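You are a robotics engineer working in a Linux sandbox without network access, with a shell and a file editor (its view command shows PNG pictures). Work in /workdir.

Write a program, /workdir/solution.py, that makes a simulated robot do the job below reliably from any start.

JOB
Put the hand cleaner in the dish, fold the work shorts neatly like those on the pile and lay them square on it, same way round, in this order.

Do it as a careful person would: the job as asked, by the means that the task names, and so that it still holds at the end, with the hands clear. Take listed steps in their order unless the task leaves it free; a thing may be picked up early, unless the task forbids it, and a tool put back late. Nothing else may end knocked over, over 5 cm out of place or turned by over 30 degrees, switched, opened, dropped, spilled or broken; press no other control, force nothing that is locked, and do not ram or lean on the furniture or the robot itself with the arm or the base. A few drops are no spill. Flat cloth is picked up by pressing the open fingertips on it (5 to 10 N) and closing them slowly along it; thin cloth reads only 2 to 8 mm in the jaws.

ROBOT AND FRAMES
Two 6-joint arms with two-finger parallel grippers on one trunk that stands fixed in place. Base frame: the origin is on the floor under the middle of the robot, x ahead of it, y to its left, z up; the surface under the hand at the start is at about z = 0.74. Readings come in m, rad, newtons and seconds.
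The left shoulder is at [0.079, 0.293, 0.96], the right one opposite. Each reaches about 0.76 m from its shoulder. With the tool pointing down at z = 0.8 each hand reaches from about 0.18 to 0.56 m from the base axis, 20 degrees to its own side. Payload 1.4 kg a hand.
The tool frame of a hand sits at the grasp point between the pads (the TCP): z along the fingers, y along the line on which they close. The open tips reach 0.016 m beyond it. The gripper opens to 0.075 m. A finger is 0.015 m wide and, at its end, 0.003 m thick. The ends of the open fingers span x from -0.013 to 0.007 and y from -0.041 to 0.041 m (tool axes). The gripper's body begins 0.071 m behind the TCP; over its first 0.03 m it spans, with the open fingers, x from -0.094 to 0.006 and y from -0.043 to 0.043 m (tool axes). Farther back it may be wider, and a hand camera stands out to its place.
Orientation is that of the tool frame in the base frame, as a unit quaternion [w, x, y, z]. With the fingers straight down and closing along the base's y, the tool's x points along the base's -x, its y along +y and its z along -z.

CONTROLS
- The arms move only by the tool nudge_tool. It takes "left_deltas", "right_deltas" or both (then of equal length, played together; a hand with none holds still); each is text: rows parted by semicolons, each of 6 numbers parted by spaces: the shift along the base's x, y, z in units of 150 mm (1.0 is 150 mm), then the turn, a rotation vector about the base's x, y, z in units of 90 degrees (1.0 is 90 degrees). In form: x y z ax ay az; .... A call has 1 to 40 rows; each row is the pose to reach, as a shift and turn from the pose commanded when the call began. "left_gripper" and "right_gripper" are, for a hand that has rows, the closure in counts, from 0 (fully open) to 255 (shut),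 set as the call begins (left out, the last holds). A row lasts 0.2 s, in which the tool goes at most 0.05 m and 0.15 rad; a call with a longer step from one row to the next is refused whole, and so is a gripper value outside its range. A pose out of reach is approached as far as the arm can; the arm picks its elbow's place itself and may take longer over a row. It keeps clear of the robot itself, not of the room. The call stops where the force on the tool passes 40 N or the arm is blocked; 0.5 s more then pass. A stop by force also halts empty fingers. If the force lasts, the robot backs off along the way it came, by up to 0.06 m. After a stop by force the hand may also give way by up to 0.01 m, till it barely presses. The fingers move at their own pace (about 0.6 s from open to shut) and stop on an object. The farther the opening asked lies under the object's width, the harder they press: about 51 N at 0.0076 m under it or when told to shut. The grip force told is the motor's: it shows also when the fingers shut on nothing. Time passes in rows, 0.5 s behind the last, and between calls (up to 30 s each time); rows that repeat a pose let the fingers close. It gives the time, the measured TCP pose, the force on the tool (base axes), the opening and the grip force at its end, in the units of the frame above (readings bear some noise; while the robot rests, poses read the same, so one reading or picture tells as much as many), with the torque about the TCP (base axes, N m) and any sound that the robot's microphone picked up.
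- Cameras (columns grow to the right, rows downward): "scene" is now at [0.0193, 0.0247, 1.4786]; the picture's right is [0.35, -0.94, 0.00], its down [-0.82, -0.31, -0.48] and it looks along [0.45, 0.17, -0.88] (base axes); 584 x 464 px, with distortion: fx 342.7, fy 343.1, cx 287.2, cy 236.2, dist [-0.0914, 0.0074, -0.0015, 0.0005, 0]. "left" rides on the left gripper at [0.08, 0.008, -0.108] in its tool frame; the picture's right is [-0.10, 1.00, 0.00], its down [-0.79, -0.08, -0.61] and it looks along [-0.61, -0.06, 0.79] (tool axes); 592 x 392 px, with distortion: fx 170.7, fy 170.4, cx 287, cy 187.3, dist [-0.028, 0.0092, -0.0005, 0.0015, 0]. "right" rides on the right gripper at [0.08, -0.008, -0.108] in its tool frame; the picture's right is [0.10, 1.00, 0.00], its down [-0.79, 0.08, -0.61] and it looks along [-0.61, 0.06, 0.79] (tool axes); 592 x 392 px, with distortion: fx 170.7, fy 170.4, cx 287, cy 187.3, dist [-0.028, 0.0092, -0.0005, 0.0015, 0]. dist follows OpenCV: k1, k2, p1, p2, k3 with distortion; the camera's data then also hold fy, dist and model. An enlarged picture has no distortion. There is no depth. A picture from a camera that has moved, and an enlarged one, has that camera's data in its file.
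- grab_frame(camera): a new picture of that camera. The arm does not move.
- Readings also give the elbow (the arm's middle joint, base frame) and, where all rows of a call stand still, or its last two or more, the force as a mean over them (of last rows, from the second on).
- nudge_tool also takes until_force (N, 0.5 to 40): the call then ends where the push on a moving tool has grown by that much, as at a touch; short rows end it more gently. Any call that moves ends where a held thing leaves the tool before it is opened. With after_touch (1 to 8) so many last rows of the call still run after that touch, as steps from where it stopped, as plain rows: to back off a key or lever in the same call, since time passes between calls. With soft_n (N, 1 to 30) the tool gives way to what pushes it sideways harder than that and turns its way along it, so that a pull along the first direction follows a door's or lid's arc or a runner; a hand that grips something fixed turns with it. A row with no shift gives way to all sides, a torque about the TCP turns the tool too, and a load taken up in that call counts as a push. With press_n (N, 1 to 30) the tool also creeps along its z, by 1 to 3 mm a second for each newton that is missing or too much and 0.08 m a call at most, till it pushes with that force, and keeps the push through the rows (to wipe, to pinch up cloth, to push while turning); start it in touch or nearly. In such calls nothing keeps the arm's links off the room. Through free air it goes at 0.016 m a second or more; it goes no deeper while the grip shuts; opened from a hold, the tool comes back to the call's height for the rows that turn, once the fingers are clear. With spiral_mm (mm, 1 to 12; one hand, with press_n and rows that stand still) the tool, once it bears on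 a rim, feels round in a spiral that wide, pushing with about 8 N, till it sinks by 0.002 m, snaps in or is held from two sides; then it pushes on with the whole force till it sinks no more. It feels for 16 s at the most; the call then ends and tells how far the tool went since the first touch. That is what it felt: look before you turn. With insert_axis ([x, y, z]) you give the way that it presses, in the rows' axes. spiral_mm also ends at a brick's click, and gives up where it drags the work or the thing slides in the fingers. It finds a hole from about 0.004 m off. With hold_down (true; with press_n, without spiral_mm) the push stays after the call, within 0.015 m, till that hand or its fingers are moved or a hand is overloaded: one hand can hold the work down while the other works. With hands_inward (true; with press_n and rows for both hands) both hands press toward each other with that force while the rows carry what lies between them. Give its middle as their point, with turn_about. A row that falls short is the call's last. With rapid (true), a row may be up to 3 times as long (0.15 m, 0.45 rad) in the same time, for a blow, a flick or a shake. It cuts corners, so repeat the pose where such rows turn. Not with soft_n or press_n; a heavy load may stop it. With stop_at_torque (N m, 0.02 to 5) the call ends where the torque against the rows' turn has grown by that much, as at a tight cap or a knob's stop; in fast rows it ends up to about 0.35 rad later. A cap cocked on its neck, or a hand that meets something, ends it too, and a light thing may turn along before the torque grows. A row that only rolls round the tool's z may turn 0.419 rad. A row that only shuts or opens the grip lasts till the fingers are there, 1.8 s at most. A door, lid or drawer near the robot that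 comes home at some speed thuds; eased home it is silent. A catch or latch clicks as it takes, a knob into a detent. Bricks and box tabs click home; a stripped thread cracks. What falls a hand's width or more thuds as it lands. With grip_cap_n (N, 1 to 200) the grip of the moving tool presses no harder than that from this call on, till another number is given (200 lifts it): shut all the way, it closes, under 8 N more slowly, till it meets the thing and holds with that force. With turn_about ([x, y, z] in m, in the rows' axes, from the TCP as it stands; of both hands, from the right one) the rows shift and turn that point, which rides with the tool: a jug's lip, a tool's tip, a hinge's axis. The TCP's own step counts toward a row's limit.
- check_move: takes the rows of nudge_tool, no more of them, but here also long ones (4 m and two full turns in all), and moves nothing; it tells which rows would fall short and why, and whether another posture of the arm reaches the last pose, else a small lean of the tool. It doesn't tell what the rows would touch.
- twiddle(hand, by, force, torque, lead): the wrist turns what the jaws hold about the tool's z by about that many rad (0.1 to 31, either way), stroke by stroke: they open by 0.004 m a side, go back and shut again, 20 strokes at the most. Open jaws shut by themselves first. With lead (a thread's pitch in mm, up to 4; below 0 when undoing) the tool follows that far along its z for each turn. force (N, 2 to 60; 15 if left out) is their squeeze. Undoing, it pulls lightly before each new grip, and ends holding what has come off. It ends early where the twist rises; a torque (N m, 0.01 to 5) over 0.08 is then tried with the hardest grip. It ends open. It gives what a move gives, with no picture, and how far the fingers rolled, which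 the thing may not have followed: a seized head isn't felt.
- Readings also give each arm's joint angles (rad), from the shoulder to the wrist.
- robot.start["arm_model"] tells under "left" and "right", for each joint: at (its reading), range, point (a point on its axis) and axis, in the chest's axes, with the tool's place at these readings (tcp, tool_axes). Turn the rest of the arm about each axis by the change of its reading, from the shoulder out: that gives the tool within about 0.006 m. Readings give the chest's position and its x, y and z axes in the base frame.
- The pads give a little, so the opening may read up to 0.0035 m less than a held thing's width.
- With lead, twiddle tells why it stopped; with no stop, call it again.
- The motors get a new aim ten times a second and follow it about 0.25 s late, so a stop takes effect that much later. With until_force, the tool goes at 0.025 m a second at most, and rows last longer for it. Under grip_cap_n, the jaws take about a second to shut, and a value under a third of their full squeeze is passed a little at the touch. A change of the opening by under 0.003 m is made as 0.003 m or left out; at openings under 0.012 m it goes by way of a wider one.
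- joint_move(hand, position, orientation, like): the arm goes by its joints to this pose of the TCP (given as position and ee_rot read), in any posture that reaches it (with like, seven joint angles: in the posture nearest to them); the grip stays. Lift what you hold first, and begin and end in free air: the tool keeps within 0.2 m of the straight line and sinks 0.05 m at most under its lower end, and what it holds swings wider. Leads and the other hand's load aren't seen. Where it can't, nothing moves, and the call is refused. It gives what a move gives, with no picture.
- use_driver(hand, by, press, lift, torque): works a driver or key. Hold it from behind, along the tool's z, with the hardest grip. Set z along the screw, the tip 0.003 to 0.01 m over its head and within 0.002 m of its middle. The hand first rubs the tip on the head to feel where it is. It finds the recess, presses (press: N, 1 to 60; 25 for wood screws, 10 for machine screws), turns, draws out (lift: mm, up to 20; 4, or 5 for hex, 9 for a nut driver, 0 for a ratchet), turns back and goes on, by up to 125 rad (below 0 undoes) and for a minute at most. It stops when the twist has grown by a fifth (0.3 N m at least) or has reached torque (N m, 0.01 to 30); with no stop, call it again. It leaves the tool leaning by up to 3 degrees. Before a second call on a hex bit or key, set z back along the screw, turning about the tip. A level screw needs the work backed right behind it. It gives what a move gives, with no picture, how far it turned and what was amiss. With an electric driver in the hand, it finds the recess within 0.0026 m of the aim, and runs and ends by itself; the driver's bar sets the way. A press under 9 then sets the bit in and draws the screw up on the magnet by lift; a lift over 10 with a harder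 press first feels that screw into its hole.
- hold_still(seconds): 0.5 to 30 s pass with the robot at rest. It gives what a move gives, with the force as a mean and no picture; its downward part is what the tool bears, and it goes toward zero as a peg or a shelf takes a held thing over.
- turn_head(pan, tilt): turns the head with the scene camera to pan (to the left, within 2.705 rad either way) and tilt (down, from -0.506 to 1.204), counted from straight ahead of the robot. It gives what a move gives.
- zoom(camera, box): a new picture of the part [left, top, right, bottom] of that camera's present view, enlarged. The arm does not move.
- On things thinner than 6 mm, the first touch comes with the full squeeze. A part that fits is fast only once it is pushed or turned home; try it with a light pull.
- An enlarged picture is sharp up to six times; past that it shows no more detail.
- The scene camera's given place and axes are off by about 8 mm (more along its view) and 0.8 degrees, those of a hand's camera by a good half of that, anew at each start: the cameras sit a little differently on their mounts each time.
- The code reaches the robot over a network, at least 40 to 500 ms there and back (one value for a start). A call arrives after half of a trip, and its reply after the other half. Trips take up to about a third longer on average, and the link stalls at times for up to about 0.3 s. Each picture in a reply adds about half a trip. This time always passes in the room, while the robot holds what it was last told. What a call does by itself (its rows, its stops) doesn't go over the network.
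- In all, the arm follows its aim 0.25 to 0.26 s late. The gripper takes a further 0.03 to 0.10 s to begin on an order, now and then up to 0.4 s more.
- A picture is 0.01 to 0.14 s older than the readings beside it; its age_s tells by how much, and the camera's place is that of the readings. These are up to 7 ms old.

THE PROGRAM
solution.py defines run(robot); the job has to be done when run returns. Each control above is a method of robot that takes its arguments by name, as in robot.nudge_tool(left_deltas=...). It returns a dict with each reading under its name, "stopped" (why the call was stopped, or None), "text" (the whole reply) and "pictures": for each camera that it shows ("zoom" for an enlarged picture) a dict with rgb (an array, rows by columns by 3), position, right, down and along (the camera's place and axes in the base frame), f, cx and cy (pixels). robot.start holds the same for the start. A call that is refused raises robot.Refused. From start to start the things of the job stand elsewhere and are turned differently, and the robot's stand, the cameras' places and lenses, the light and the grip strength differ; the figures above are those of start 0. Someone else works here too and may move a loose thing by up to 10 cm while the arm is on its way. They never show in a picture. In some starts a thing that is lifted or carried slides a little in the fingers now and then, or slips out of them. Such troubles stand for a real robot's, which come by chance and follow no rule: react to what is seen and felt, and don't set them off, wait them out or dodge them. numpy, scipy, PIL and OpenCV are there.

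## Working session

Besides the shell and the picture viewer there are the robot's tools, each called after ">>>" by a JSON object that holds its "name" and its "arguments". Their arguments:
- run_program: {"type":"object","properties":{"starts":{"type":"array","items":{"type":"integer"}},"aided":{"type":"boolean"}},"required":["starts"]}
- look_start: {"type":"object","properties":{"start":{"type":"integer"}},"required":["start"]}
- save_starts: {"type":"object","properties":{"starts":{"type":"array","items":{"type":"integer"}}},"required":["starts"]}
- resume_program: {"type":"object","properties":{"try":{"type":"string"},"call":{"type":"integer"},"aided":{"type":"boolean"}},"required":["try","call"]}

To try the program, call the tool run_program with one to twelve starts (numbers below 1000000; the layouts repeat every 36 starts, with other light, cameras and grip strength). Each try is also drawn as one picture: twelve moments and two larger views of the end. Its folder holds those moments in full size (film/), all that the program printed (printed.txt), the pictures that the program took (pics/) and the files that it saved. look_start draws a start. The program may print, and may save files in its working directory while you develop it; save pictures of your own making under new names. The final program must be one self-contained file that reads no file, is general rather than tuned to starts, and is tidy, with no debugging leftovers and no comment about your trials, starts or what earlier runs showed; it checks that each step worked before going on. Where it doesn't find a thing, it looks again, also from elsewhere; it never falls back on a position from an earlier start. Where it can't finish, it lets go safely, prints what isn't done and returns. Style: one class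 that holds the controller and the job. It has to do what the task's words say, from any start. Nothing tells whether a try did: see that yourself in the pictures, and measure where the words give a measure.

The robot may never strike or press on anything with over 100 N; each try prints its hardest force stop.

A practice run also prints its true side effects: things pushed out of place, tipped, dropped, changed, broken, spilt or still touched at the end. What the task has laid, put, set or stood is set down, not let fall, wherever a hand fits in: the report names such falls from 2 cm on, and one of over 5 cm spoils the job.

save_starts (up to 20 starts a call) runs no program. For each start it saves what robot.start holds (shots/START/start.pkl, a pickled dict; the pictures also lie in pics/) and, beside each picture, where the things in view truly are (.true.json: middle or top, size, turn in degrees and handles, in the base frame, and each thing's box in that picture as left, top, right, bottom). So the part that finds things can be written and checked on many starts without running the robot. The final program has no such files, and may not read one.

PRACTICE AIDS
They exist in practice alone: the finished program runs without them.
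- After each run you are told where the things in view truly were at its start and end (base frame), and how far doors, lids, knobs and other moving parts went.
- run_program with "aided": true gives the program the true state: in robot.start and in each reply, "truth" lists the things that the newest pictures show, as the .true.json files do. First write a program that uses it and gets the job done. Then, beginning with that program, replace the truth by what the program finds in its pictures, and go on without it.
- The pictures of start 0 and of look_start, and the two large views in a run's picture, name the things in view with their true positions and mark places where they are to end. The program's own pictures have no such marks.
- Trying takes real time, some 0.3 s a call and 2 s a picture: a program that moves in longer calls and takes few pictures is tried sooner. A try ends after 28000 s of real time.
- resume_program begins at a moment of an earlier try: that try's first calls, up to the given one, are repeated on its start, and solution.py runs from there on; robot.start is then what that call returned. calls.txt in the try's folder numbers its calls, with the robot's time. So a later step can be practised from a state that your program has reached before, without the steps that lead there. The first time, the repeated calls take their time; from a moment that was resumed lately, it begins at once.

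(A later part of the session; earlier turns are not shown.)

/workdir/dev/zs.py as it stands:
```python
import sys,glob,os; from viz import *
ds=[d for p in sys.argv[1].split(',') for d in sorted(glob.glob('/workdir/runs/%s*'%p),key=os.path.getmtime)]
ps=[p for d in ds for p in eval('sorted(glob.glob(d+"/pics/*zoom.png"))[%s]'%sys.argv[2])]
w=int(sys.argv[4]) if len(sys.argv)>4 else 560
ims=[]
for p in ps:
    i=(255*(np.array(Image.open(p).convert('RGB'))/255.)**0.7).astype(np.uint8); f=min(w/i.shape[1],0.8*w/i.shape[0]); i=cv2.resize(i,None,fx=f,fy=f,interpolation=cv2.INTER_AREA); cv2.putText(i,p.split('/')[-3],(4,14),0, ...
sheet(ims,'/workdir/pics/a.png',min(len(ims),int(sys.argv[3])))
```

```bash
cd /workdir; cat src/3_cloth.py
```

```text
    def survey(self):
        """Find the flat shorts and the pile, turning the head further where they don't show whole."""
        self.park()
        for pan, tilt in ((0.08, 1.1), (0.28, 1.1), (-0.12, 1.1), (0.1, 0.9)):
            self.state = self.robot.turn_head(pan=pan, tilt=tilt)
            self.head_error = np.zeros(6)
            self.look()
            if self.find_flat_shorts() and self.find_pile():
                self.map_cloth(0)
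                return True
        return False

    def cloth_has_moved(self):
        """Whether the scene camera now shows cloth where its last picture showed none."""
        before = ndimage.binary_dilation(self.blue(self.scene), iterations=4)
        return (self.blue(self.look()) & ~before).sum() > 500

    def sides(self, frame, mask, u):
        """The v of a mask's left and right rim at each u of a frame, and nan where it has none."""
        v = np.arange(0.4, -0.45, -CELL)
        inside = self.lookup(mask.astype(float), np.array([self.spot(frame, each, v[:, None], 0) for each in u])) > 0.5
        rims = np.array([v[inside.argmax(1)], v[::-1][inside[:, ::-1].argmax(1)]])
        return np.where(inside.any(1), rims, np.nan)

    def find_waist_rims(self):
        """The v of the waistband's left and right end while the left half is being turned over, or None."""
        view = self.look()
        u, v = np.moveaxis(self.local(self.shorts, GRID), -1, 0)
        cloth = self.top_view(view, self.blue(view), CLOTH_TOP + 0.008) > 0.5
        parts = self.blobs(cloth & (u > 0.36) & (u < 0.55) & (np.abs(v + 0.08) < 0.2), 0.008 / CELL ** 2)
        if not parts:
            return None
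        left, right = self.sides(self.shorts, parts[0], np.percentile(u[parts[0]], 95) - [0.02, 0.03]).mean(1)
        return (left, right) if 0.17 < left - right < 0.27 else None

    def find_halved_shorts(self):
        """Fit the lower half of the shorts anew, which slides but hardly turns, and find the crease near v = 0."""
        self.look()
        self.find_pile()
        self.map_cloth(0.012)
        if self.shorts_mask.sum() < 0.08 / CELL ** 2:
            return False
        points = self.land(self.scene["position"], self.cloth_edges(self.scene), CLOTH_TOP)
        points = points[self.lookup(self.landmarks[0][0], points) < 0.008]
        middle = self.local(self.shorts, GRID[self.shorts_mask]).mean(0)
        frame = self.shifted(self.shorts, middle[0] - 0.227, middle[1] + 0.143)
        points = points[self.local(frame, points)[:, 1] < -0.14]
        for noise in (0.02, 0.002):
            frame = optimize.least_squares(
                lambda x: np.arcsinh(self.off_polygon(OUTLINE, self.local(x, points)) / noise), frame,
                x_scale=[0.01, 0.01, 1], loss="cauchy").x
        if abs(frame[2] - self.shorts[2]) < 5:
            frame = self.shifted(self.shifted(frame, FOLD_AT, -0.2, self.shorts[2] - frame[2]), -FOLD_AT, 0.2)
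        u = np.arange(0.23, 0.44, 0.02)
        crease = self.sides(frame, self.shorts_mask, u)[0] + FOLD_ROLL
        if not np.all(np.abs(crease) < 0.06):
            return False
        self.shorts, self.crease = frame, np.polyval(np.polyfit(u, crease, 1), FOLD_AT)
        return True

    def find_waistband(self):
        """The (u, v) of the left corner of the waistband where it shows beyond the pile, or None."""
        view = self.look()
        u, v = self.local(self.pile, GRID[self.top_view(view, self.blue(view), PILE_TOP + 0.023) > 0.5]).T
        beyond = (u > FOLDED_LENGTH - 0.014) & (u < 0.38) & (v > -0.26) & (v < 0.1)
        return np.percentile([u[beyond], v[beyond]], 99, axis=1) if beyond.sum() > 40 else None

    # ------------------------------------------------------------------- cloth

    @staticmethod
    def above(goals, height):
        return {hand: (tip + height * UP, axes) for hand, (tip, axes) in goals.items()}

    def approach(self, goals):
        """Bring the open hands from their parking places to above these poses."""
        paths = {}
        for hand, (tip, axes) in goals.items():
            side = 1 if hand == "left" else -1
            paths[hand] = [(tip + [0.03, 0.02 * side, 0.13], axes), (tip + 0.06 * UP, axes)]
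            if self.pose(hand)[0][2] > 1.1:
                paths[hand].insert(0, (np.array([0.38, 0.32 * side, 1.0]), self.attitude(0, 25)))
        self.move(paths, opening=WIDE)

    def gauge(self, goals):
        """The errors of the hands' readings at these poses, as their cameras show them over the flat shorts."""
        self.approach(goals)
        for hand in goals:
            self.locate(hand)
        self.rise(goals, 0.06)
        return {hand: (self.shift[hand], self.skew[hand]) for hand in goals}

    def recall(self, errors):
        for hand, (shift, skew) in errors.items():
            self.shift[hand], self.skew[hand] = shift, skew

    def pinch(self, goals, opening, force):
        """Press the open fingertips on the cloth, close them along it and lift it a little."""
        press = dict(press_n=force, insert_axis=[0, 0, -1])
        self.move(self.above(goals, 0.016), 0.12, opening)
        self.settle(self.above(goals, 0.014))
        self.grips.update({hand: self.local(self.shorts, self.pose(hand)[0]) for hand in goals})
        self.move(self.above(goals, -0.0012 * force), 0.04)
        self.stay(goals, 3, **press)
        self.stay(goals, 2, 0.0, grip_cap_n=200, **press)
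        if min(self.state[hand + "_grip_force"] for hand in goals) < 25:
            self.stay(goals, 2, 0.0, grip_cap_n=45)
        self.rise(goals, 0.03, 0.1)

    def holds(self, hands, least=ONE_PLY):
        return all(self.opening(hand) > least for hand in hands)

    def let_go(self, hands):
        """Open the fingers a little, draw them out of the cloth lengthwise and lift them away from the robot."""
        self.stay(hands, 2, 0.028)
        poses = {hand: self.pose(hand) for hand in hands}
        self.move({hand: [(tip - 0.045 * axes[:, 2] + rise, axes) for rise in ([0, 0, 0], [0.04, 0, 0.04])]
                   for hand, (tip, axes) in poses.items()}, 0.12)

    def hem_pose(self, u, v, z, lean=30):
        """A pose of the left hand over the leg: its camera clear of the robot, and leant as far as reach allows."""
        place = self.spot(self.shorts, u, v, z)
        lean = min(lean, np.interp(self.bearing("left", place)[1], [0.35, 0.58], [30, -21]))
        return place, self.attitude(self.shorts[2], np.interp(place[0], [0.2, 0.3], [-30, 0]), lean)

    def turn_over(self, start, end, errors):
        """Peel the left half over by its hem corner, low and in a bow towards the waist, so that this rolls along.

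        The waist lags behind; drawing the corner back towards the robot brings it over as far as is wanted.
        """
        bow = [self.hem_pose(FLIP_AT + 0.1 * np.sin(angle), start * np.cos(angle),
                             TABLE + 0.017 + 0.075 * np.sin(angle), min(30, 38 * angle))
               for angle in np.radians([30, 45, 60, 90, 120, 140])]
        self.move({"left": bow}, 0.15)
        self.recall(errors)
        u, lower_rim = FLIP_AT + 0.018, None
        for _ in range(4):
            goal = {"left": self.hem_pose(u, end, TABLE + 0.06)}
            self.move(goal, 0.1)
            self.settle(goal, 0.005)
            rims = self.find_waist_rims()
            if rims is None:
                lag = u - FLIP_AT + 0.012
            else:
                lower_rim = lower_rim or rims[1]
                lag = 2 * (rims[0] - lower_rim - HALVED_WAIST)
            if lag < 0.012 or not self.holds(["left"]):
                break
            u = max(u - min((lag - 0.006) / 1.3, 0.025), FLIP_AT - 0.04)
        self.unroll_hem(u, end)

    def unroll_hem(self, u, v):
        """Give the cloth slack, open the fingers a little and draw them off outwards, which lays the held edge flat."""
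        slack = {"left": self.hem_pose(u, v + 0.015, TABLE + 0.027)}
        self.move(slack, 0.08)
        self.settle(slack, 0.005)
        self.stay(slack, 2, 0.028)
        self.move({"left": [self.hem_pose(u + ahead, v - out, TABLE + height) for ahead, out, height in (
            (0, 0.035, 0.04), (0, 0.05, 0.08), (0.05, 0.05, 0.11))]}, 0.08)

    def halve_shorts(self):
        """Lay the left half of the shorts on the right one."""
        for opening, margin, least in ((0.04, 0.005, TWO_PLIES), (0.044, 0.008, TWO_PLIES), (0.05, 0.008, ONE_PLY),
                                       (0.055, 0.01, ONE_PLY)):
            width = self.half_width(FLIP_AT)
            end = opening + margin + 0.01 - width
            landing = self.gauge({"left": self.hem_pose(0.1, end, CLOTH_TOP + 0.01)})
            self.shift["right"] = self.shift["left"]
            self.across = self.gauge(self.fold_grips())
            self.park(["right"])
            edge = np.fmin(width, self.sides(self.shorts, self.shorts_mask, [FLIP_AT])[0, 0] + 0.003)
            middle = edge - margin - opening / 2
            grip = {"left": (self.spot(self.shorts, FLIP_AT, middle, CLOTH_TOP), self.attitude(self.shorts[2]))}
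            self.approach(grip)
            if not self.cloth_has_moved():
                self.locate("left")
                self.pinch(grip, opening, 12)
                if self.holds(grip, least):
                    self.turn_over(middle, end, landing)
                else:
                    self.let_go(grip)
            self.park()
            if self.find_halved_shorts():
                return True
            if not self.survey():
                break
        return False

    def fold_grips(self):
        """The poses in which the hands pinch the halved shorts where they are to be folded across."""
        left, right = max(self.crease, -0.005) - 0.04, max(0, 1.4 * self.crease - 0.006) - 0.258
        left, right = (self.spot(self.shorts, FOLD_AT, v, CLOTH_TOP + 0.006) for v in (left, right))
        stretch = np.interp(self.bearing("right", right)[1], [0.53, 0.59], [0, -28])
        return {"left": (left, self.attitude(self.shorts[2] - 90, 8)),
                "right": (right, self.attitude(self.shorts[2] - 90, stretch))}

    def take_fold(self):
        """Pinch all plies of the halved shorts with both hands."""
        self.recall(self.across)
        for _ in range(4):
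            goals = self.fold_grips()
            self.approach(goals)
            if not self.cloth_has_moved():
                break
            self.park()
            if not self.find_halved_shorts():
                return False
        for force in (12, 15, 18):
            self.pinch(goals, WIDE, force)
            self.rise(goals, 0.03, 0.1)
            goals = {hand: (tip + 0.006 * self.along(self.shorts[2] + 90) * (hand == "right"), axes)
                     for hand, (tip, axes) in goals.items() if not self.holds([hand], FOUR_PLIES)}
            if not goals:
                return True
            self.move(self.above(goals, 0.016), 0.1)
        return False

    def span(self, frame, z, lean, pitches):
        """Poses in which the hands hold the fold along a frame's v axis: taut, but not pulling against each other."""
        way = self.pose("left")[0] - self.pose("right")[0]
        whole, present = self.grips["left"][1] - self.grips["right"][1] + 0.004, np.linalg.norm(way)
        pull = min(-way @ self.state["left_ft_force"], way @ self.state["right_ft_force"]) / present
        apart = np.clip(present + np.clip(0.001 * (5 - pull), -0.01, 0.004), whole - 0.04, whole)
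        return {hand: (self.spot(frame, 0, self.grips["left"][1] - v, z), self.attitude(frame[2] - 90, pitch, lean))
                for hand, v, pitch in zip(HANDS, (0, apart), pitches)}

    def drape(self, target, pitch):
        """Lift the shorts till both ends hang from the fold, and lay them out on the pile from its far side."""
        start = self.shifted(self.shorts, np.mean([grip[0] for grip in self.grips.values()]))
        over = self.shifted(target, 0.18)
        far = np.clip(self.local(self.pile, self.dish)[0] - 0.1, 0.24, 0.28)
        way = [(start, 0.88, 10, 0), (start, 1.05, 45, 0), ((start + over) / 2, 1.05, 52, 0.5), (over, 1.05, 60, 1)]
        way += [(self.shifted(target, u), z, lean, 1) for u, z, lean in (
            (far, 1.05, 70), (far, 1.05, 70), (far - 0.005, 1.015, 70), (0.21, 0.95, 55), (0.14, 0.878, 35),
            (0.09, 0.825, 15))]
        for frame, z, lean, share in way:
            pitches = 8 + share * (pitch - 8), share * np.interp(z, [0.8, 0.95], [10, 0])
            self.move(self.span(frame, z, lean, pitches), 0.15 if z > 1.04 else 0.1)
            if not self.holds(HANDS):
                return False
        return True

    def drag(self, frame, pitch):
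        """Draw the fold to a frame just over the pile, the hands leant towards the robot as far as its body allows."""
        x = min(self.spot(frame, 0, self.grips[hand][1], 0)[0] for hand in HANDS)
        lean = np.interp(x, [0.18, 0.205, 0.24, 0.29], [-18, -3, 15, 35])
        for _ in range(4):
            while lean > -20 and self.meets_body(self.span(frame, PILE_TOP + 0.025, lean, (pitch, 10))):
                lean -= 4
            goals = self.span(frame, PILE_TOP + 0.025, lean, (pitch, 10))
            if max(self.miss(hand, goal) for hand, goal in goals.items()) < 0.005 or not self.move(goals, 0.06):
                break

    def square_up(self, target, pitch):
        """Draw the shorts towards the robot, and straight, till the waistband lies on the pile's far edge."""
        frame = self.shifted(target, 0.058)
        self.drag(frame, pitch)
        for step in range(4):
            corner = self.find_waistband()
            near = self.local(self.pile, self.spot(frame, 0, self.crease - FOLD_ROLL, 0))
            pull = near[0] - 0.04 if corner is None else corner[0] - FOLDED_LENGTH + 0.002
            pull = min(pull, 0.025, near[0] - 0.008)
            if pull < 0.005:
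                break
            turn = aside = 0
            if step == 0 and pull > 0.015 and corner is not None and abs(corner[1] - near[1]) < 0.05:
                turn = np.clip(-0.5 * (corner[1] - near[1]) / 0.25, -pull / 0.3, pull / 0.3)
                aside = np.clip(-0.005 - (corner[1] + near[1]) / 2 - 0.125 * turn, -0.8 * pull, 0.8 * pull)
            frame = self.shifted(frame, -pull - 0.1 * turn, aside, np.degrees(turn))
            self.drag(frame, pitch)

    def stack_shorts(self):
        """Fold the halved shorts across and lay them on the pile."""
        if not self.take_fold():
            return False
        target = self.shifted(self.pile, 0, FOLD_ROLL - self.crease - 0.012)
        reach = self.bearing("left", self.spot(target, 0.05, self.grips["left"][1], 0))[1]
        pitch = np.interp(reach, [0.46, 0.6], [15, 36])
        if not self.drape(target, pitch):
            return False
        self.square_up(target, pitch)
        self.rise(HANDS, -0.008, 0.06)
        self.let_go(HANDS)
        self.move({"left": (np.array([0.38, 0.1, 0.95]), self.attitude(-50, 20)),
                   "right": (self.pose("right")[0] + [0.06, 0.03, 0.08], self.attitude(-45, 10))})
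        self.park()
        return True
```

```bash
cd /workdir; cat src/4_jar.py src/5_run.py src/9_main.py; ls dev; cat dev/build.sh; cat dev/f1.py dev/expbase.py
```

```text
    # ------------------------------------------------------------ hand cleaner

    def jar_and_dish(self):
        """The hand cleaner's foot and the dish's floor in the last scene picture, each None if it doesn't show."""
        foot = self.find_jar(self.scene, PILE_TOP, 1e-4)
        if foot is not None and self.lookup(self.distances(self.pile_mask), foot[None])[0] > -0.005:
            foot = self.find_jar(self.scene, DISH_FLOOR, 1e-4)
        dish = self.find_dish(self.scene, self.spot(self.pile, 0.38, -0.03, DISH_FLOOR), 0.27, 0.001)
        return foot, None if dish is None else dish[:3]

    def take_jar(self, foot, pitch):
        """Grip the hand cleaner from above and behind, led by the hand's camera, and lift it off."""
        gap = 0.06
        self.move({"right": (np.array([0.38, -0.31, 1.02]), self.attitude(0, 30))}, opening=WIDE)
        for _ in range(8):
            bearing, distance = self.bearing("right", foot)
            axes = self.attitude(bearing - np.interp(distance, [0.24, 0.38], [55, 0]), pitch)
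            goal = {"right": (foot + (JAR_GRIP + 0.8 * gap) * UP + (TIP - 0.003 - gap) * axes[:, 2], axes)}
            self.move(goal, 0.2 if gap > 0.05 else 0.08)
            self.settle(goal, 0.003 + 0.1 * gap)
            expected, foot = foot, self.find_jar(self.peer("right"), foot[2], 0.03)
            if foot is None:
                return False
            if np.linalg.norm(foot - expected) > 0.014 + 0.4 * gap:
                gap = 0.06
                self.rise(["right"], 0.04)
            elif gap:
                gap = 0.035 if gap > 0.05 else 0
            else:
                self.stay(["right"], 3, 0.0)
                self.rise(["right"], 0.025, 0.08)
                return self.holds_jar()
        return False

    def holds_jar(self):
        return 0.04 < self.opening("right") < 0.062

    def carry_jar(self, goal, axes, held, speed):
        """Take the hand cleaner's foot to a place in short legs, which keep the arm's sag small."""
        tip, start = self.pose("right")
        for pose in self.subdivide({"right": [(tip, start), (goal - axes @ held, axes)]}, 0.13, 1)["right"]:
            self.move({"right": pose}, speed)
            if not self.holds_jar():
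                return False
        self.settle({"right": pose}, 0.004)
        return self.holds_jar()

    def jar_in_hand(self, view):
        """The held hand cleaner's foot from the fingertips, in tool axes."""
        tip, axes = self.pose("right")
        foot = self.find_jar(view, tip[2] - 0.025, 0.05)
        return axes.T @ (-0.025 * UP if foot is None else foot - tip)

    def stand_jar(self, dish, pitch):
        """Carry the hand cleaner low to the dish, aim anew by the hand's camera and set it on the dish's floor."""
        held = self.jar_in_hand(self.peer("right"))
        for _ in range(4):
            bearing, distance = self.bearing("right", dish)
            axes = self.attitude(bearing, pitch)
            short = np.interp(distance, [0.68, 0.71], [0, 0.006]) * self.along(bearing)
            if not self.carry_jar(dish - short + 0.055 * UP, axes, held, 0.12):
                return False
            view, tip = self.peer("right"), self.pose("right")[0]
            held, seen = self.jar_in_hand(view), self.find_dish(view, dish, 0.11, 0.012)
            if seen is None:
                return False
            expected, dish = dish, tip + self.turn(-seen[3:] * [1, 1, 0]) @ (seen[:3] - tip)
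            if np.linalg.norm(dish - expected) > 0.035:
                continue
            if not self.carry_jar(dish - short + 0.028 * UP, axes, held, 0.06):
                return False
            for _ in range(2):
                self.move({"right": (dish - short - 0.005 * UP - axes @ held, axes)}, 0.04)
                tip, reached = self.pose("right")
                height = (tip + reached @ held - dish)[2]
                if height < 0.001:
                    break
            if height < 0.011:
                return True
            self.rise(["right"], 0.03)
        return False

    def put_jar_in_dish(self):
        for _ in range(6):
            if not self.survey():
                return False
            foot, self.dish = self.jar_and_dish()
            if foot is None or self.dish is None:
                return False
            if np.linalg.norm(foot - self.dish) < 0.022:
                return True
            pitch = np.interp(self.bearing("right", self.dish)[1], [0.52, 0.6, 0.66, 0.71], [25, 35, 48, 58])
            if self.take_jar(foot, min(pitch, 50)):
                tip, axes = self.pose("right")
                if not self.stand_jar(self.dish, pitch) and self.holds_jar():
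                    self.move({"right": (tip + 0.01 * UP, axes)}, 0.1)
                    self.move({"right": (tip - 0.027 * UP, axes)}, 0.04)
            self.stay(["right"], 3, 0.07)
            tip, axes = self.pose("right")
            self.move({"right": (tip + 0.05 * UP - 0.05 * axes[:, 2], axes)}, 0.1)
        return False

    # --------------------------------------------------------------------- job

    def give_up(self):
        """Lower what the hands still hold to what lies under it, let go and take the hands clear."""
        hands = [hand for hand in HANDS if self.state[hand + "_grip_force"] > 10 and self.holds([hand])]
        goals = {hand: self.pose(hand) for hand in hands}
        for tip, _ in goals.values():
            tip[2] = min(tip[2], 0.025 + (PILE_TOP if self.lookup(self.distances(self.pile_mask), tip[None]) < 0.02 else TABLE))
        if hands:
            self.move(goals, 0.08)
            self.let_go(hands)
        self.park()

    def run(self):
        steps = [(self.put_jar_in_dish, "putting the hand cleaner in the dish"),
                 (self.halve_shorts, "folding the shorts lengthwise"),
                 (self.stack_shorts, "folding the shorts across and laying them on the pile")]
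        while steps:
            try:
                if not steps[0][0]():
                    break
            except self.robot.Refused as refusal:
                print("Refused:", refusal)
                break
            steps.pop(0)
        if steps:
            print("Not done: " + "; ".join(name for _, name in steps))
            self.give_up()
        else:
            print("Done.")


def run(robot):
    Job(robot).run()
base.py
build.sh
c1.py
cal.pkl
count
e1.py
e10.py
e11.py
e12.py
e13.py
e14.py
e15.py
e2.py
e3.py
e4.py
e5.py
e6.py
e7.py
e8.py
e9.py
expbase.py
f1.py
k2.py
k3.py
k4.py
k5.py
k6.py
k7.py
kin.py
last.py
off.py
res.py
s.py
show.py
src_030
t1.py
t10.py
t11.py
t12.py
t13.py
t14.py
t15.py
t2.py
t3.py
t4.py
t5.py
t6.py
t7.py
t8.py
t9.py
v1.py
v2.py
v3.py
v4.py
v5.py
viz.py
z.py
zs.py
#!/bin/bash
cd /workdir; cat src/[1-8]_*.py dev/expbase.py dev/$1.py > solution.py; python -m py_compile solution.py && echo built
def run(robot):
    Dev(Count(robot)).run()


import pickle as _pk, json as _js, os as _os
def _I(a): return ' '.join('%d'%v for v in np.round(np.ravel(a)*1000))
class Dev(Job):
    def __init__(s, robot, load=None):
        if load:
            s.__dict__.update(_pk.load(open(load,'rb'))); s.robot=robot; s.state=robot.start
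        else:
            Job.__init__(s, robot); s.truths()
    def truths(s):
        T=s.robot.start.get('truth',[]); c=[t for t in T if 'own_corners' in t]
        def far(i):
            U=_js.load(open('/workdir/shots/%d/pics/000_scene.true.json'%i))['things']; D={t['name']:t for t in U if 'centre' in t and not t['name'].startswith('folded')}
            p=_pk.load(open('/workdir/shots/%d/start.pkl'%i,'rb'))
            return sum(np.abs(np.array(t['centre'])-D[t['name']]['centre']).sum() for t in T if t['name'] in D and 'centre' in t)+0.1*np.abs(np.array(p['left_position'])-s.robot.start['left_position']).sum()+0.1*np.abs(np.array(p['right_position'])-s.robot.start['right_position']).sum()
        s.layout=min(range(36),key=far); U=_js.load(open('/workdir/shots/%d/pics/000_scene.true.json'%s.layout))['things']
        C=np.array([t for t in U if 'own_corners' in t][0]['own_corners'])[:,:2]; h=(C[0]+C[1])/2; w=(C[2]+C[3])/2; s.tf=np.r_[h,np.degrees(np.arctan2(*(w-h)[::-1]))]
        pl=max([t for t in U if t['name'].startswith('folded')],key=lambda t:t['centre'][2]); f=np.r_[pl['centre'][:2],pl['yaw']+90]; s.pf=np.r_[s.spot(f,-0.139,0.158,0)[:2],f[2]]
    def save(s,name):
        open(name+'.stamp','w').write(_js.dumps(list(s.state['left_joint angles'])+list(s.state['right_joint angles'])+list(s.state['left_ft_force'])+[s.state['time_s']/100]))
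        _pk.dump({k:v for k,v in s.__dict__.items() if k not in ('robot','state')},open(name+'.pkl','wb'))
        print(' [%s %d]'%(name,s.robot.n),end='')
    def send(s,*a,**k):
        Job.send(s,*a,**k)
        for l in s.state['text'].split('\n'):
            if not l.startswith(('time_s','left_','right_','chest','head pan','left joints','right joints','hardest press','stops so far')): print(' !%d'%s.robot.n,l[:5]+l[54:110] if 'out of reach' in l else l[:120],end=';')
    def note(s,tag,hands=HANDS):
        print(' %s '%tag+' | '.join('%s z%d op%.1f'%(_I(s.local(s.pile if tag[0]=='u' else s.shorts,s.pose(h)[0])),s.pose(h)[0][2]*1000,s.opening(h)*1000) for h in hands),end=';')
    def locate(s,hand):
        ok=Job.locate(s,hand)
        if not ok: print(' loc',hand,'FAILED',end=';')
        return ok
    def cloth_has_moved(s):
        before = ndimage.binary_dilation(s.blue(s.scene), iterations=4); r=Job.cloth_has_moved(s)
        print(' new%d'%(s.blue(s.scene)&~before).sum(),end=';'); return r
    def pinch(s,goals,*a):
        Job.pinch(s,goals,*a); print(' pinch',' '.join('%.1f'%(s.opening(h)*1000) for h in goals),end=';')
    def find_waist_rims(s):
        r=Job.find_waist_rims(s); print(' rims',r and _I(r),'u%d'%(s.local(s.shorts,s.pose('left')[0])[0]*1000),end=';'); return r
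    def find_waistband(s):
        r=Job.find_waistband(s); print(' band',r if r is None else _I(r),'at',_I(s.local(s.pile,np.array([s.pose(h)[0] for h in HANDS]))),'z',_I([s.pose(h)[0][2] for h in HANDS]),'lean %d %d'%tuple(np.degrees(np.arcsin(s.pose(h)[1][0,2])) for h in HANDS),'Fy %d %d'%(s.state['left_ft_force'][1],s.state['right_ft_force'][1]),end=';'); return r
    def put_jar_in_dish(s):
        r=Job.put_jar_in_dish(s); print('layout',s.layout,'jar',r,end=';'); s.save('jar'); return r
    def halve_shorts(s):
        r=Job.halve_shorts(s); s.halved(); print(' crease',_I(s.crease),end=';'); s.save('half'); return r
    def take_fold(s):
        r=Job.take_fold(s); s.save('held'); return r
    def square_up(s,*a):
        s.save('draped'); Job.square_up(s,*a); s.save('square')
    def stack_shorts(s):
        r=Job.stack_shorts(s); s.result(); s.save('end'); s.side(); return r
    def side(s):
        g=(s.spot(s.pile,0.075,0.07,0.80),s.attitude(s.pile[2]-90,38)); s.move({'left':[(np.array([0.38,0.3,1.0]),s.attitude(0,25)),(g[0]+[0.03,0.05,0.1],g[1]),g]},opening=WIDE)
        v=s.peer('left'); p=s.project(v,s.spot(s.pile,0.03,-0.1,0.79)); s.robot.zoom(camera='left',box=[int(p[0]-75),int(p[1]-45),int(p[0]+75),int(p[1]+45)]); s.rise(['left'],0.1)
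    def corners(s,r):
        c=[t for t in r.get('truth',[]) if 'own_corners' in t]
        return (np.array(c[0]['own_corners']+[c[0]['neck']]),c[0]) if c else (None,None)
    def halved(s):
        """truth of the top half in the lower half's frame, and that frame against the one seen"""
        P,t=s.corners(s.zoom())
        if P is None: return
        way=P[2,:2]-P[1,:2]; yaw=np.degrees(np.arctan2(way[1],way[0])-np.arctan2(0.120,0.485)); f=np.r_[s.spot(np.r_[P[1,:2],yaw],0,0.317,0)[:2],yaw]
        L=s.local(f,P); print('\n HALF hem',_I(L[0]-L[1]),'waist',_I(L[3]-L[2]),'top',t['top_z'],'slid',_I(s.local(s.tf,f)),'%.1f'%(yaw-s.tf[2]),'seen yaw err %.1f'%(s.shorts[2]-yaw),end=';')
    def zoom(s,frame=None,u=0.24,v=-0.15,r=0.34):
        c=s.spot(s.shorts if frame is None else frame,u,v,0.75); p=s.project(s.scene,c+r*np.array([[0.8,1,0],[0.8,-1,0],[-0.8,1,0],[-0.8,-1,0]]))
        lo,hi=np.maximum(p.min(0),0),np.minimum(p.max(0),[583,463])
        return s.robot.zoom(camera='scene',box=[int(lo[0]),int(lo[1]),int(hi[0]),int(hi[1])])
    def result(s):
        P,t=s.corners(s.zoom(s.pile,0.15,-0.16,0.28))
        if P is not None:
            L=s.local(s.pf,P); print(' RESULT hems',_I(L[0]),'/',_I(L[1]),'waists',_I(L[3]),'/',_I(L[2]),'neck',_I(L[4]),'top',t['top_z'])
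    def snap(s,u): pass
    def variant(s,tag):
        for k in range(999):
            try: _os.makedirs('/workdir/dev/count/%s/%d'%(tag,k)); return k
            except FileExistsError: pass
class Count:
    def __init__(s,r,n=0): s.r=r; s.start=r.start; s.Refused=r.Refused; s.n=n
    def __getattr__(s,k):
        f=getattr(s.r,k)
        def g(**kw):
            s.n+=1; return f(**kw)
        return g
np.set_printoptions(precision=3,suppress=True)

def resumed(robot,cls):
    import glob
    r=robot.start; me=np.array(list(r['left_joint angles'])+list(r['right_joint angles'])+list(r['left_ft_force'])+[r['time_s']/100]); w=np.r_[np.ones(14),0.002,0.002,0.002,1]
    p=min(glob.glob('/workdir/runs/*/*.stamp'),key=lambda p:np.abs(w*(np.array(_js.load(open(p)))-me)).sum())
    print('from',p[14:-6],end=';'); return cls(Count(robot),load=p[:-6]+'.pkl')
```

View /workdir/pics/a.png

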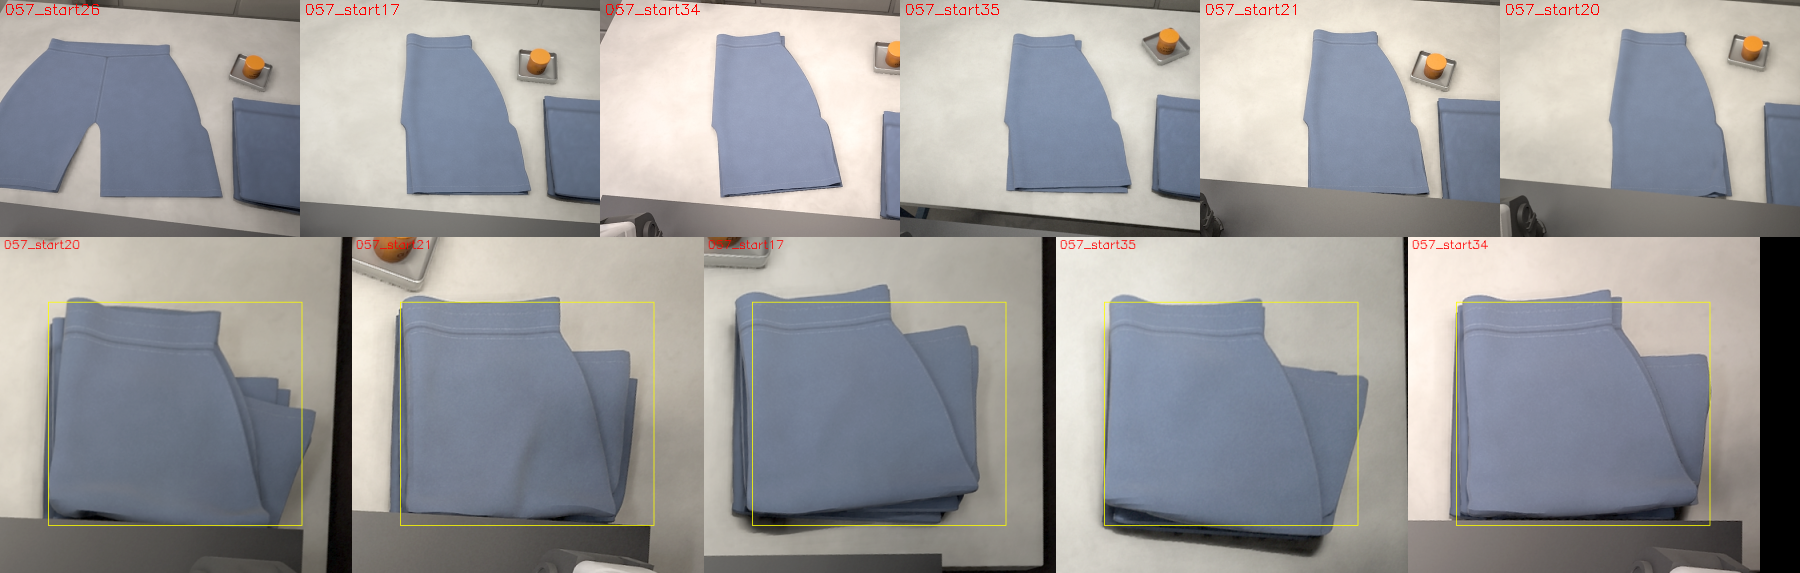

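```bash
cd /workdir; ls runs | tail -12; cat runs/057_start26/printed.txt; ls runs/057_start26/pics | head -80; python - <<'E'
import cv2,glob,numpy as np
fs=sorted(glob.glob('/workdir/runs/057_start26/pics/*_scene.png'))
print(len(fs))
ims=[cv2.imread(f) for f in fs[-8:]]
for f,i in zip(fs[-8:],ims): cv2.putText(i,f[-13:],(5,20),0,0.6,(0,0,255),1)
cv2.imwrite('/workdir/pics/a.png',np.vstack([np.hstack(ims[:4]),np.hstack(ims[4:])])[::1,::1])
E
```

```text
054_start4
055_start25
055_start26
055_start28
055_start4
056_start20
057_start17
057_start20
057_start21
057_start26
057_start34
057_start35
layout 26 jar True; [jar 26] new21; pinch 2.0; new54; pinch 2.8;
 HALF hem 25 642 waist 11 391 top 0.761 slid -4 5 1.8 seen yaw err -1.6; crease 0; [half 79]Not done: folding the shorts lengthwise; folding the shorts across and laying them on the pile
000_left.json
000_left.png
000_right.json
000_right.png
000_scene.json
000_scene.png
003_scene.json
003_scene.png
006_right.json
006_right.png
009_right.json
009_right.png
011_right.json
011_right.png
014_right.json
014_right.png
019_right.json
019_right.png
030_scene.json
030_scene.png
033_left.json
033_left.png
037_left.json
037_left.png
038_right.json
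038_right.png
043_scene.json
043_scene.png
044_left.json
044_left.png
057_scene.json
057_scene.png
059_scene.json
059_scene.png
061_left.json
061_left.png
066_left.json
066_left.png
067_right.json
067_right.png
072_scene.json
072_scene.png
073_left.json
073_left.png
084_scene.json
084_scene.png
086_scene.json
086_scene.png
088_scene.json
088_scene.png
090_scene.json
090_scene.png
092_scene.json
092_scene.png
093_zoom.json
093_zoom.png
12
```

View /workdir/pics/a.png

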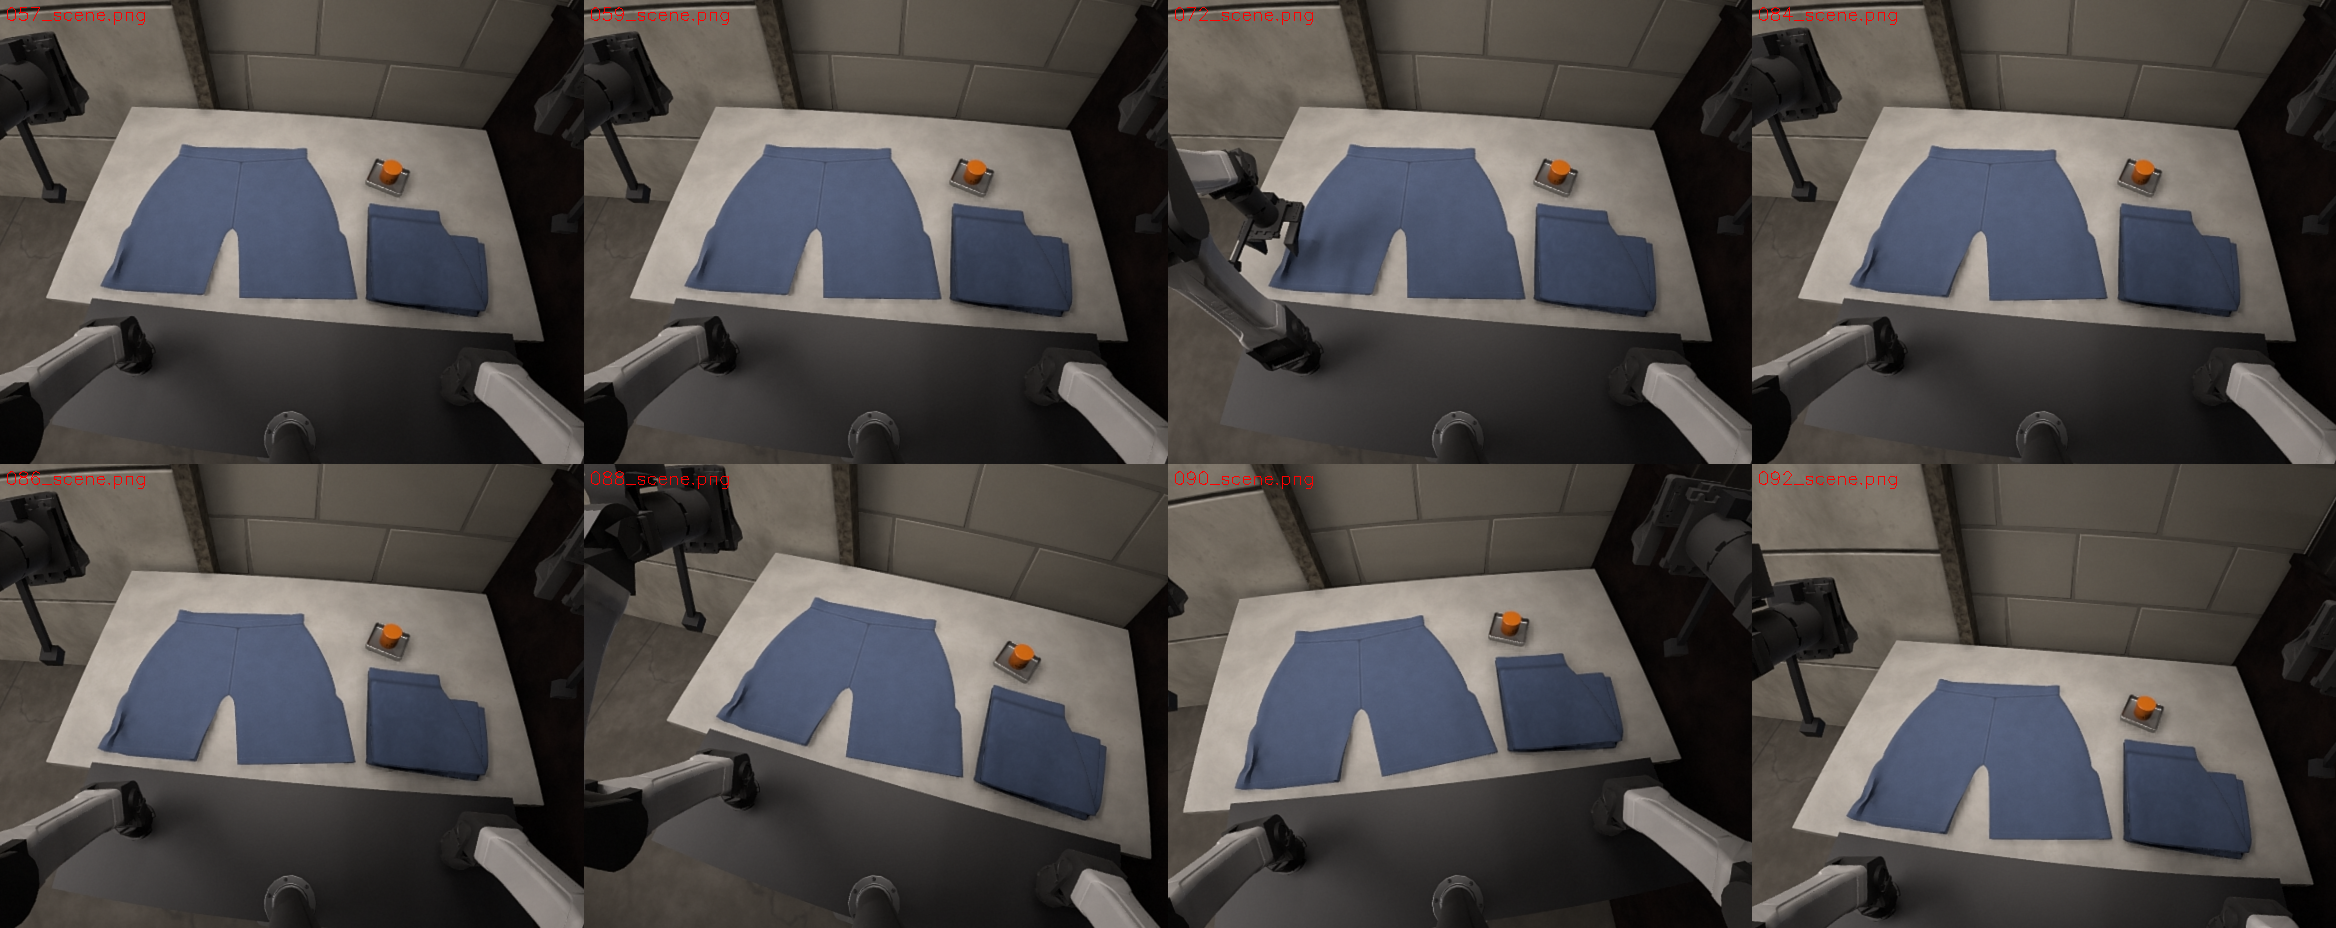

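```bash
cd /workdir; cat dev/e14.py; for r in 053 054 055; do for d in runs/${r}_*; do echo $d; cut -c1-420 $d/printed.txt; done; done; cd dev; python zs.py 057 -1: 3 600
```

```text
class D(Dev):
    def flip(s,opening,inner,force,grip_at,op2,slack=0.015):
        width = s.half_width(FLIP_AT); end=grip_at+0.01-width; s.op2=op2; s.slack=slack
        landing = s.gauge({"left": s.hem_pose(0.1, end, CLOTH_TOP + 0.01)})
        edge = np.fmin(width, s.sides(s.shorts, s.shorts_mask, [FLIP_AT])[0, 0] + 0.003)
        middle = edge - inner + opening / 2
        grip = {"left": (s.spot(s.shorts, FLIP_AT, middle, CLOTH_TOP), s.attitude(s.shorts[2]))}
        s.approach(grip); s.locate('left'); s.pinch(grip,opening,force); s.shot()
        s.turn_over(middle,end,landing); s.park(); s.find_halved_shorts(); s.halved(); print(' crease',_I(s.crease))
    def shot(s):
        s.robot.zoom(camera='left',box=[167,90,407,250])
    def unroll_hem(s,u,v):
        slack = {"left": s.hem_pose(u, v + s.slack, TABLE + 0.027)}
        s.move(slack, 0.08); s.settle(slack, 0.005); s.note('rel',['left'])
        s.stay(slack, 2, s.op2); s.shot()
        s.move({"left": [s.hem_pose(u + ahead, v - out, TABLE + height) for ahead, out, height in (
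            (0, 0.035, 0.04), (0, 0.05, 0.08), (0.05, 0.05, 0.11))]}, 0.08)
def run(robot):
    s=D(Count(robot)); s.survey()
    V=VARIANTS[s.variant('d%d_%s'%(s.layout,TAG))%len(VARIANTS)]; print(s.layout,V); s.flip(*V)
TAG='a'; VARIANTS=[(0.04,0.028,10,0.018,0.018),(0.04,0.045,12,0.045,0.028),(0.048,0.058,12,0.058,0.036)]
runs/053_start10
layout 10 jar True; [jar 29] new5; pinch 4.0; rims None u90;
 HALF hem 5 29 waist -1 27 top 0.771 slid -8 0 1.4 seen yaw err -1.4; crease 11; [half 57] new1; pinch 10.2 6.4; [held 67] [draped 77] band 299 -24 at 59 -55 59 -249 z 798 797 Fy -7 4; band 279 -12 at 35 -44 35 -238 z 798 798 Fy -8 2; band 269 -6 at 26 -41 27 -235 z 797 797 Fy -4 0; [square 85] RESULT hems 136 -298 / 169 -327 waists 267 -178 / 275 -212 neck 272 -13 top 0.811
 [end 91]Done.
runs/053_start20
layout 20 jar True; [jar 25] new0; pinch 6.7; rims 21 -188 u91; rims 1 -188 u65;
 HALF hem -1 6 waist -8 6 top 0.767 slid -9 0 1.3 seen yaw err -1.4; crease 1; [half 53] new0; pinch 7.8 7.9; [held 61] [draped 71] band 305 -41 at 62 -57 60 -249 z 799 797 Fy 0 3; ! 77 left hand out of reach, approached as far as the arm can: row 2 (row 2: the arm would meet the robot's body; short by 0.
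 ! 78 left hand out of reach, approached as far as the arm can: row 1 (row 1: the arm would meet the robot's body; short by 0.
 ! 79 left hand out of reach, approached as far as the arm can: row 1 (row 1: the arm would meet the robot's body; short by 0.
 ! 80 left hand out of reach, approached as far as the arm can: row 1 (row 1: the arm would meet the robot's body; short by 0.
 ! 81 left hand out of reach, approached as far as the arm can: row 1 (row 1: the arm would meet the robot's body; short by 0.
 ! 82 left hand out of reach, approached as far as the arm can: row 1 (row 1: the arm would meet the robot's body; short by 0.
 band 305 -41 at 60 -56 48 -240 z 799 797 Fy -3 0; ! 84 left hand out of reach, approached as far as the arm can: row 1 (row 1: the arm would meet the robot's body; short by 0.
 ! 85 left hand out of reach, approached as far as the arm can: row 1 (row 1: the arm would meet the robot's body; short by 0.
 ! 86 left hand out of reach, approached as far as the arm can: row 1 (row 1: the arm would meet the robot's body; short by 0.
 ! 87 left hand out of reach, approached as far as the arm can: row 1 (row 1: the arm would meet the robot's body; short by 0.
 ! 88 left hand out of reach, approached as far as the arm can: row 1 (row 1: the arm would meet the robot's body; short by 0.
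 ! 89 left hand out of reach, approached as far as the arm can: row 1 (row 1: the arm would meet the robot's body; short by 0.
 band 301 -45 at 58 -53 34 -235 z 799 796 Fy -9 0; [square 90] ! 91 left hand out of reach, approached as far as the arm can: row 1 (row 1: the arm would meet the robot's body; short by 0.
 RESULT hems 131 -321 / 159 -344 waists 275 -235 / 286 -243 neck 307 -53 top 0.823
 [end 96]Done.
runs/053_start26
layout 26 jar True; [jar 26] new64; pinch 3.6; rims 14 -186 u88; rims 4 -186 u71;
 HALF hem 10 67 waist -1 8 top 0.779 slid -10 0 1.4 seen yaw err -1.4; crease -1; [half 57] new0; pinch 9.0 8.1; [held 66] [draped 76] band 306 -34 at 60 -55 58 -244 z 801 797 Fy -9 4; band 283 -10 at 33 -40 40 -230 z 796 798 Fy -6 1; ! 85 left hand out of reach, approached as far as the arm can: row 1 (row 1: the arm would meet the robot's body; short by 0.
 ! 86 left hand out of reach, approached as far as the arm can: row 1 (row 1: the arm would meet the robot's body; short by 0.
 band 281 -10 at 32 -40 26 -230 z 796 797 Fy -6 4; ! 88 left hand out of reach, approached as far as the arm can: row 1 (row 1: the arm would meet the robot's body; short by 0.
 ! 89 left hand out of reach, approached as far as the arm can: row 1 (row 1: the arm would meet the robot's body; short by 0.
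 band 281 -10 at 32 -40 21 -230 z 796 798 Fy -5 5; [square 90] ! 91 left hand out of reach, approached as far as the arm can: row 1 (row 1: the arm would meet the robot's body; short by 0.
 RESULT hems 133 -270 / 163 -320 waists 265 -194 / 274 -205 neck 279 -10 top 0.818
 [end 96]Done.
runs/053_start28
layout 28 jar True; [jar 35] new0; pinch 3.9; rims 21 -189 u87; rims 3 -192 u62;
 HALF hem 11 93 waist -8 23 top 0.777 slid -24 -15 2.4 seen yaw err -1.7; crease 12; [half 69] new0; pinch 10.1 6.6; [held 77] [draped 87] band 309 -25 at 59 -45 58 -256 z 801 798 Fy 0 0; band 283 -13 at 30 -36 36 -247 z 799 798 Fy -7 6; band 275 -9 at 21 -33 27 -244 z 798 799 Fy -1 3; [square 98] RESULT hems 149 -271 / 195 -320 waists 260 -184 / 279 -210 neck 279 -12 top 0.81
 [end 104]Done.
runs/053_start29
layout 29 jar True; [jar 31] new13; pinch 3.8; rims 21 -186 u91; rims -3 -192 u65;
 HALF hem -1 1 waist -9 -3 top 0.766 slid -15 -4 1.8 seen yaw err -2.1; crease 0; [half 60] new0; pinch 9.0 8.3; [held 69] [draped 79] band 303 -31 at 61 -54 58 -249 z 799 797 Fy -2 2; band 277 -7 at 31 -43 41 -239 z 797 798 Fy -7 4; ! 88 left hand out of reach, approached as far as the arm can: row 1 (row 1: the arm would meet the robot's body; short by 0.
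 band 276 -7 at 31 -42 37 -237 z 798 796 Fy -12 3; ! 90 left hand out of reach, approached as far as the arm can: row 1 (row 1: the arm would meet the robot's body; short by 0.
 ! 91 left hand out of reach, approached as far as the arm can: row 1 (row 1: the arm would meet the robot's body; short by 0.
 band 274 -11 at 29 -41 25 -235 z 797 796 Fy -4 4; [square 92] ! 93 left hand out of reach, approached as far as the arm can: row 1 (row 1: the arm would meet the robot's body; short by 0.
 RESULT hems 145 -317 / 171 -321 waists 256 -199 / 275 -206 neck 279 -14 top 0.816
 [end 98]Done.
runs/053_start4
layout 4 jar True; [jar 26] new2; pinch 3.7; rims None u88;
 HALF hem 13 91 waist -2 30 top 0.773 slid -9 2 0.9 seen yaw err -0.1; crease 13; [half 55] new0; pinch 8.3 6.3; [held 65] [draped 75] band 298 -10 at 58 -42 60 -263 z 799 798 Fy -7 2; band 275 -5 at 32 -33 34 -256 z 798 798 Fy -2 0; [square 81] RESULT hems 149 -272 / 185 -324 waists 277 -171 / 282 -211 neck 273 -13 top 0.814
 [end 87]Done.
runs/054_start25
25 (0.04, 0.028, 10, 0.018, 0.018)
 pinch 1.5; rims 16 -191 u90; rims -6 -195 u61; rel 62 -271 z766 op1.5;
 HALF hem 0 19 waist -11 -1 top 0.766 slid -9 -4 1.2 seen yaw err -0.3; crease 2
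runs/054_start26
26 (0.04, 0.028, 10, 0.018, 0.018)
 pinch 2.5; rims 19 -188 u88; rims -3 -191 u61; rel 62 -268 z767 op2.2;
 HALF hem 9 9 waist -6 0 top 0.769 slid -12 -6 1.8 seen yaw err -1.8; crease -4
runs/054_start28
28 (0.04, 0.028, 10, 0.018, 0.018)
 pinch 3.5; rims 15 -190 u88; rims -9 -202 u62; rel 63 -269 z767 op3.1;
 HALF hem 6 -9 waist -4 -7 top 0.765 slid -11 -6 1.5 seen yaw err -0.8; crease 5
runs/054_start4
4 (0.04, 0.028, 10, 0.018, 0.018)
 pinch 2.1; rims 18 -192 u91; rims -1 -194 u63; rel 61 -269 z767 op1.9;
 HALF hem 11 9 waist -6 6 top 0.769 slid -11 -2 1.3 seen yaw err -0.4; crease -1
runs/055_start25
25 (0.04, 0.045, 12, 0.045, 0.028)
 pinch 3.4; rims 14 -195 u90; rims -9 -197 u61; rel 62 -244 z768 op3.4;
 HALF hem -12 25 waist -12 -2 top 0.767 slid -3 -1 0.6 seen yaw err 0.3; crease 6
runs/055_start26
26 (0.04, 0.045, 12, 0.045, 0.028)
 pinch 3.6; rims 13 -189 u88; rims -1 -193 u68; rel 67 -240 z767 op3.6;
 HALF hem 5 0 waist -3 5 top 0.769 slid -7 -2 1.3 seen yaw err -1.3; crease 3
runs/055_start28
28 (0.04, 0.045, 12, 0.045, 0.028)
 pinch 3.9; rims 16 -189 u89; rims -4 -192 u62; rel 62 -241 z766 op3.5;
 HALF hem -1 7 waist -9 5 top 0.766 slid -12 -7 1.7 seen yaw err -0.9; crease -2
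runs/055_start4
4 (0.04, 0.045, 12, 0.045, 0.028)
 pinch 3.7; rims 15 -191 u87; rims 0 -193 u64; rel 62 -240 z768 op3.6;
 HALF hem 0 11 waist -1 8 top 0.767 slid -3 1 0.8 seen yaw err 0.1; crease 3
```

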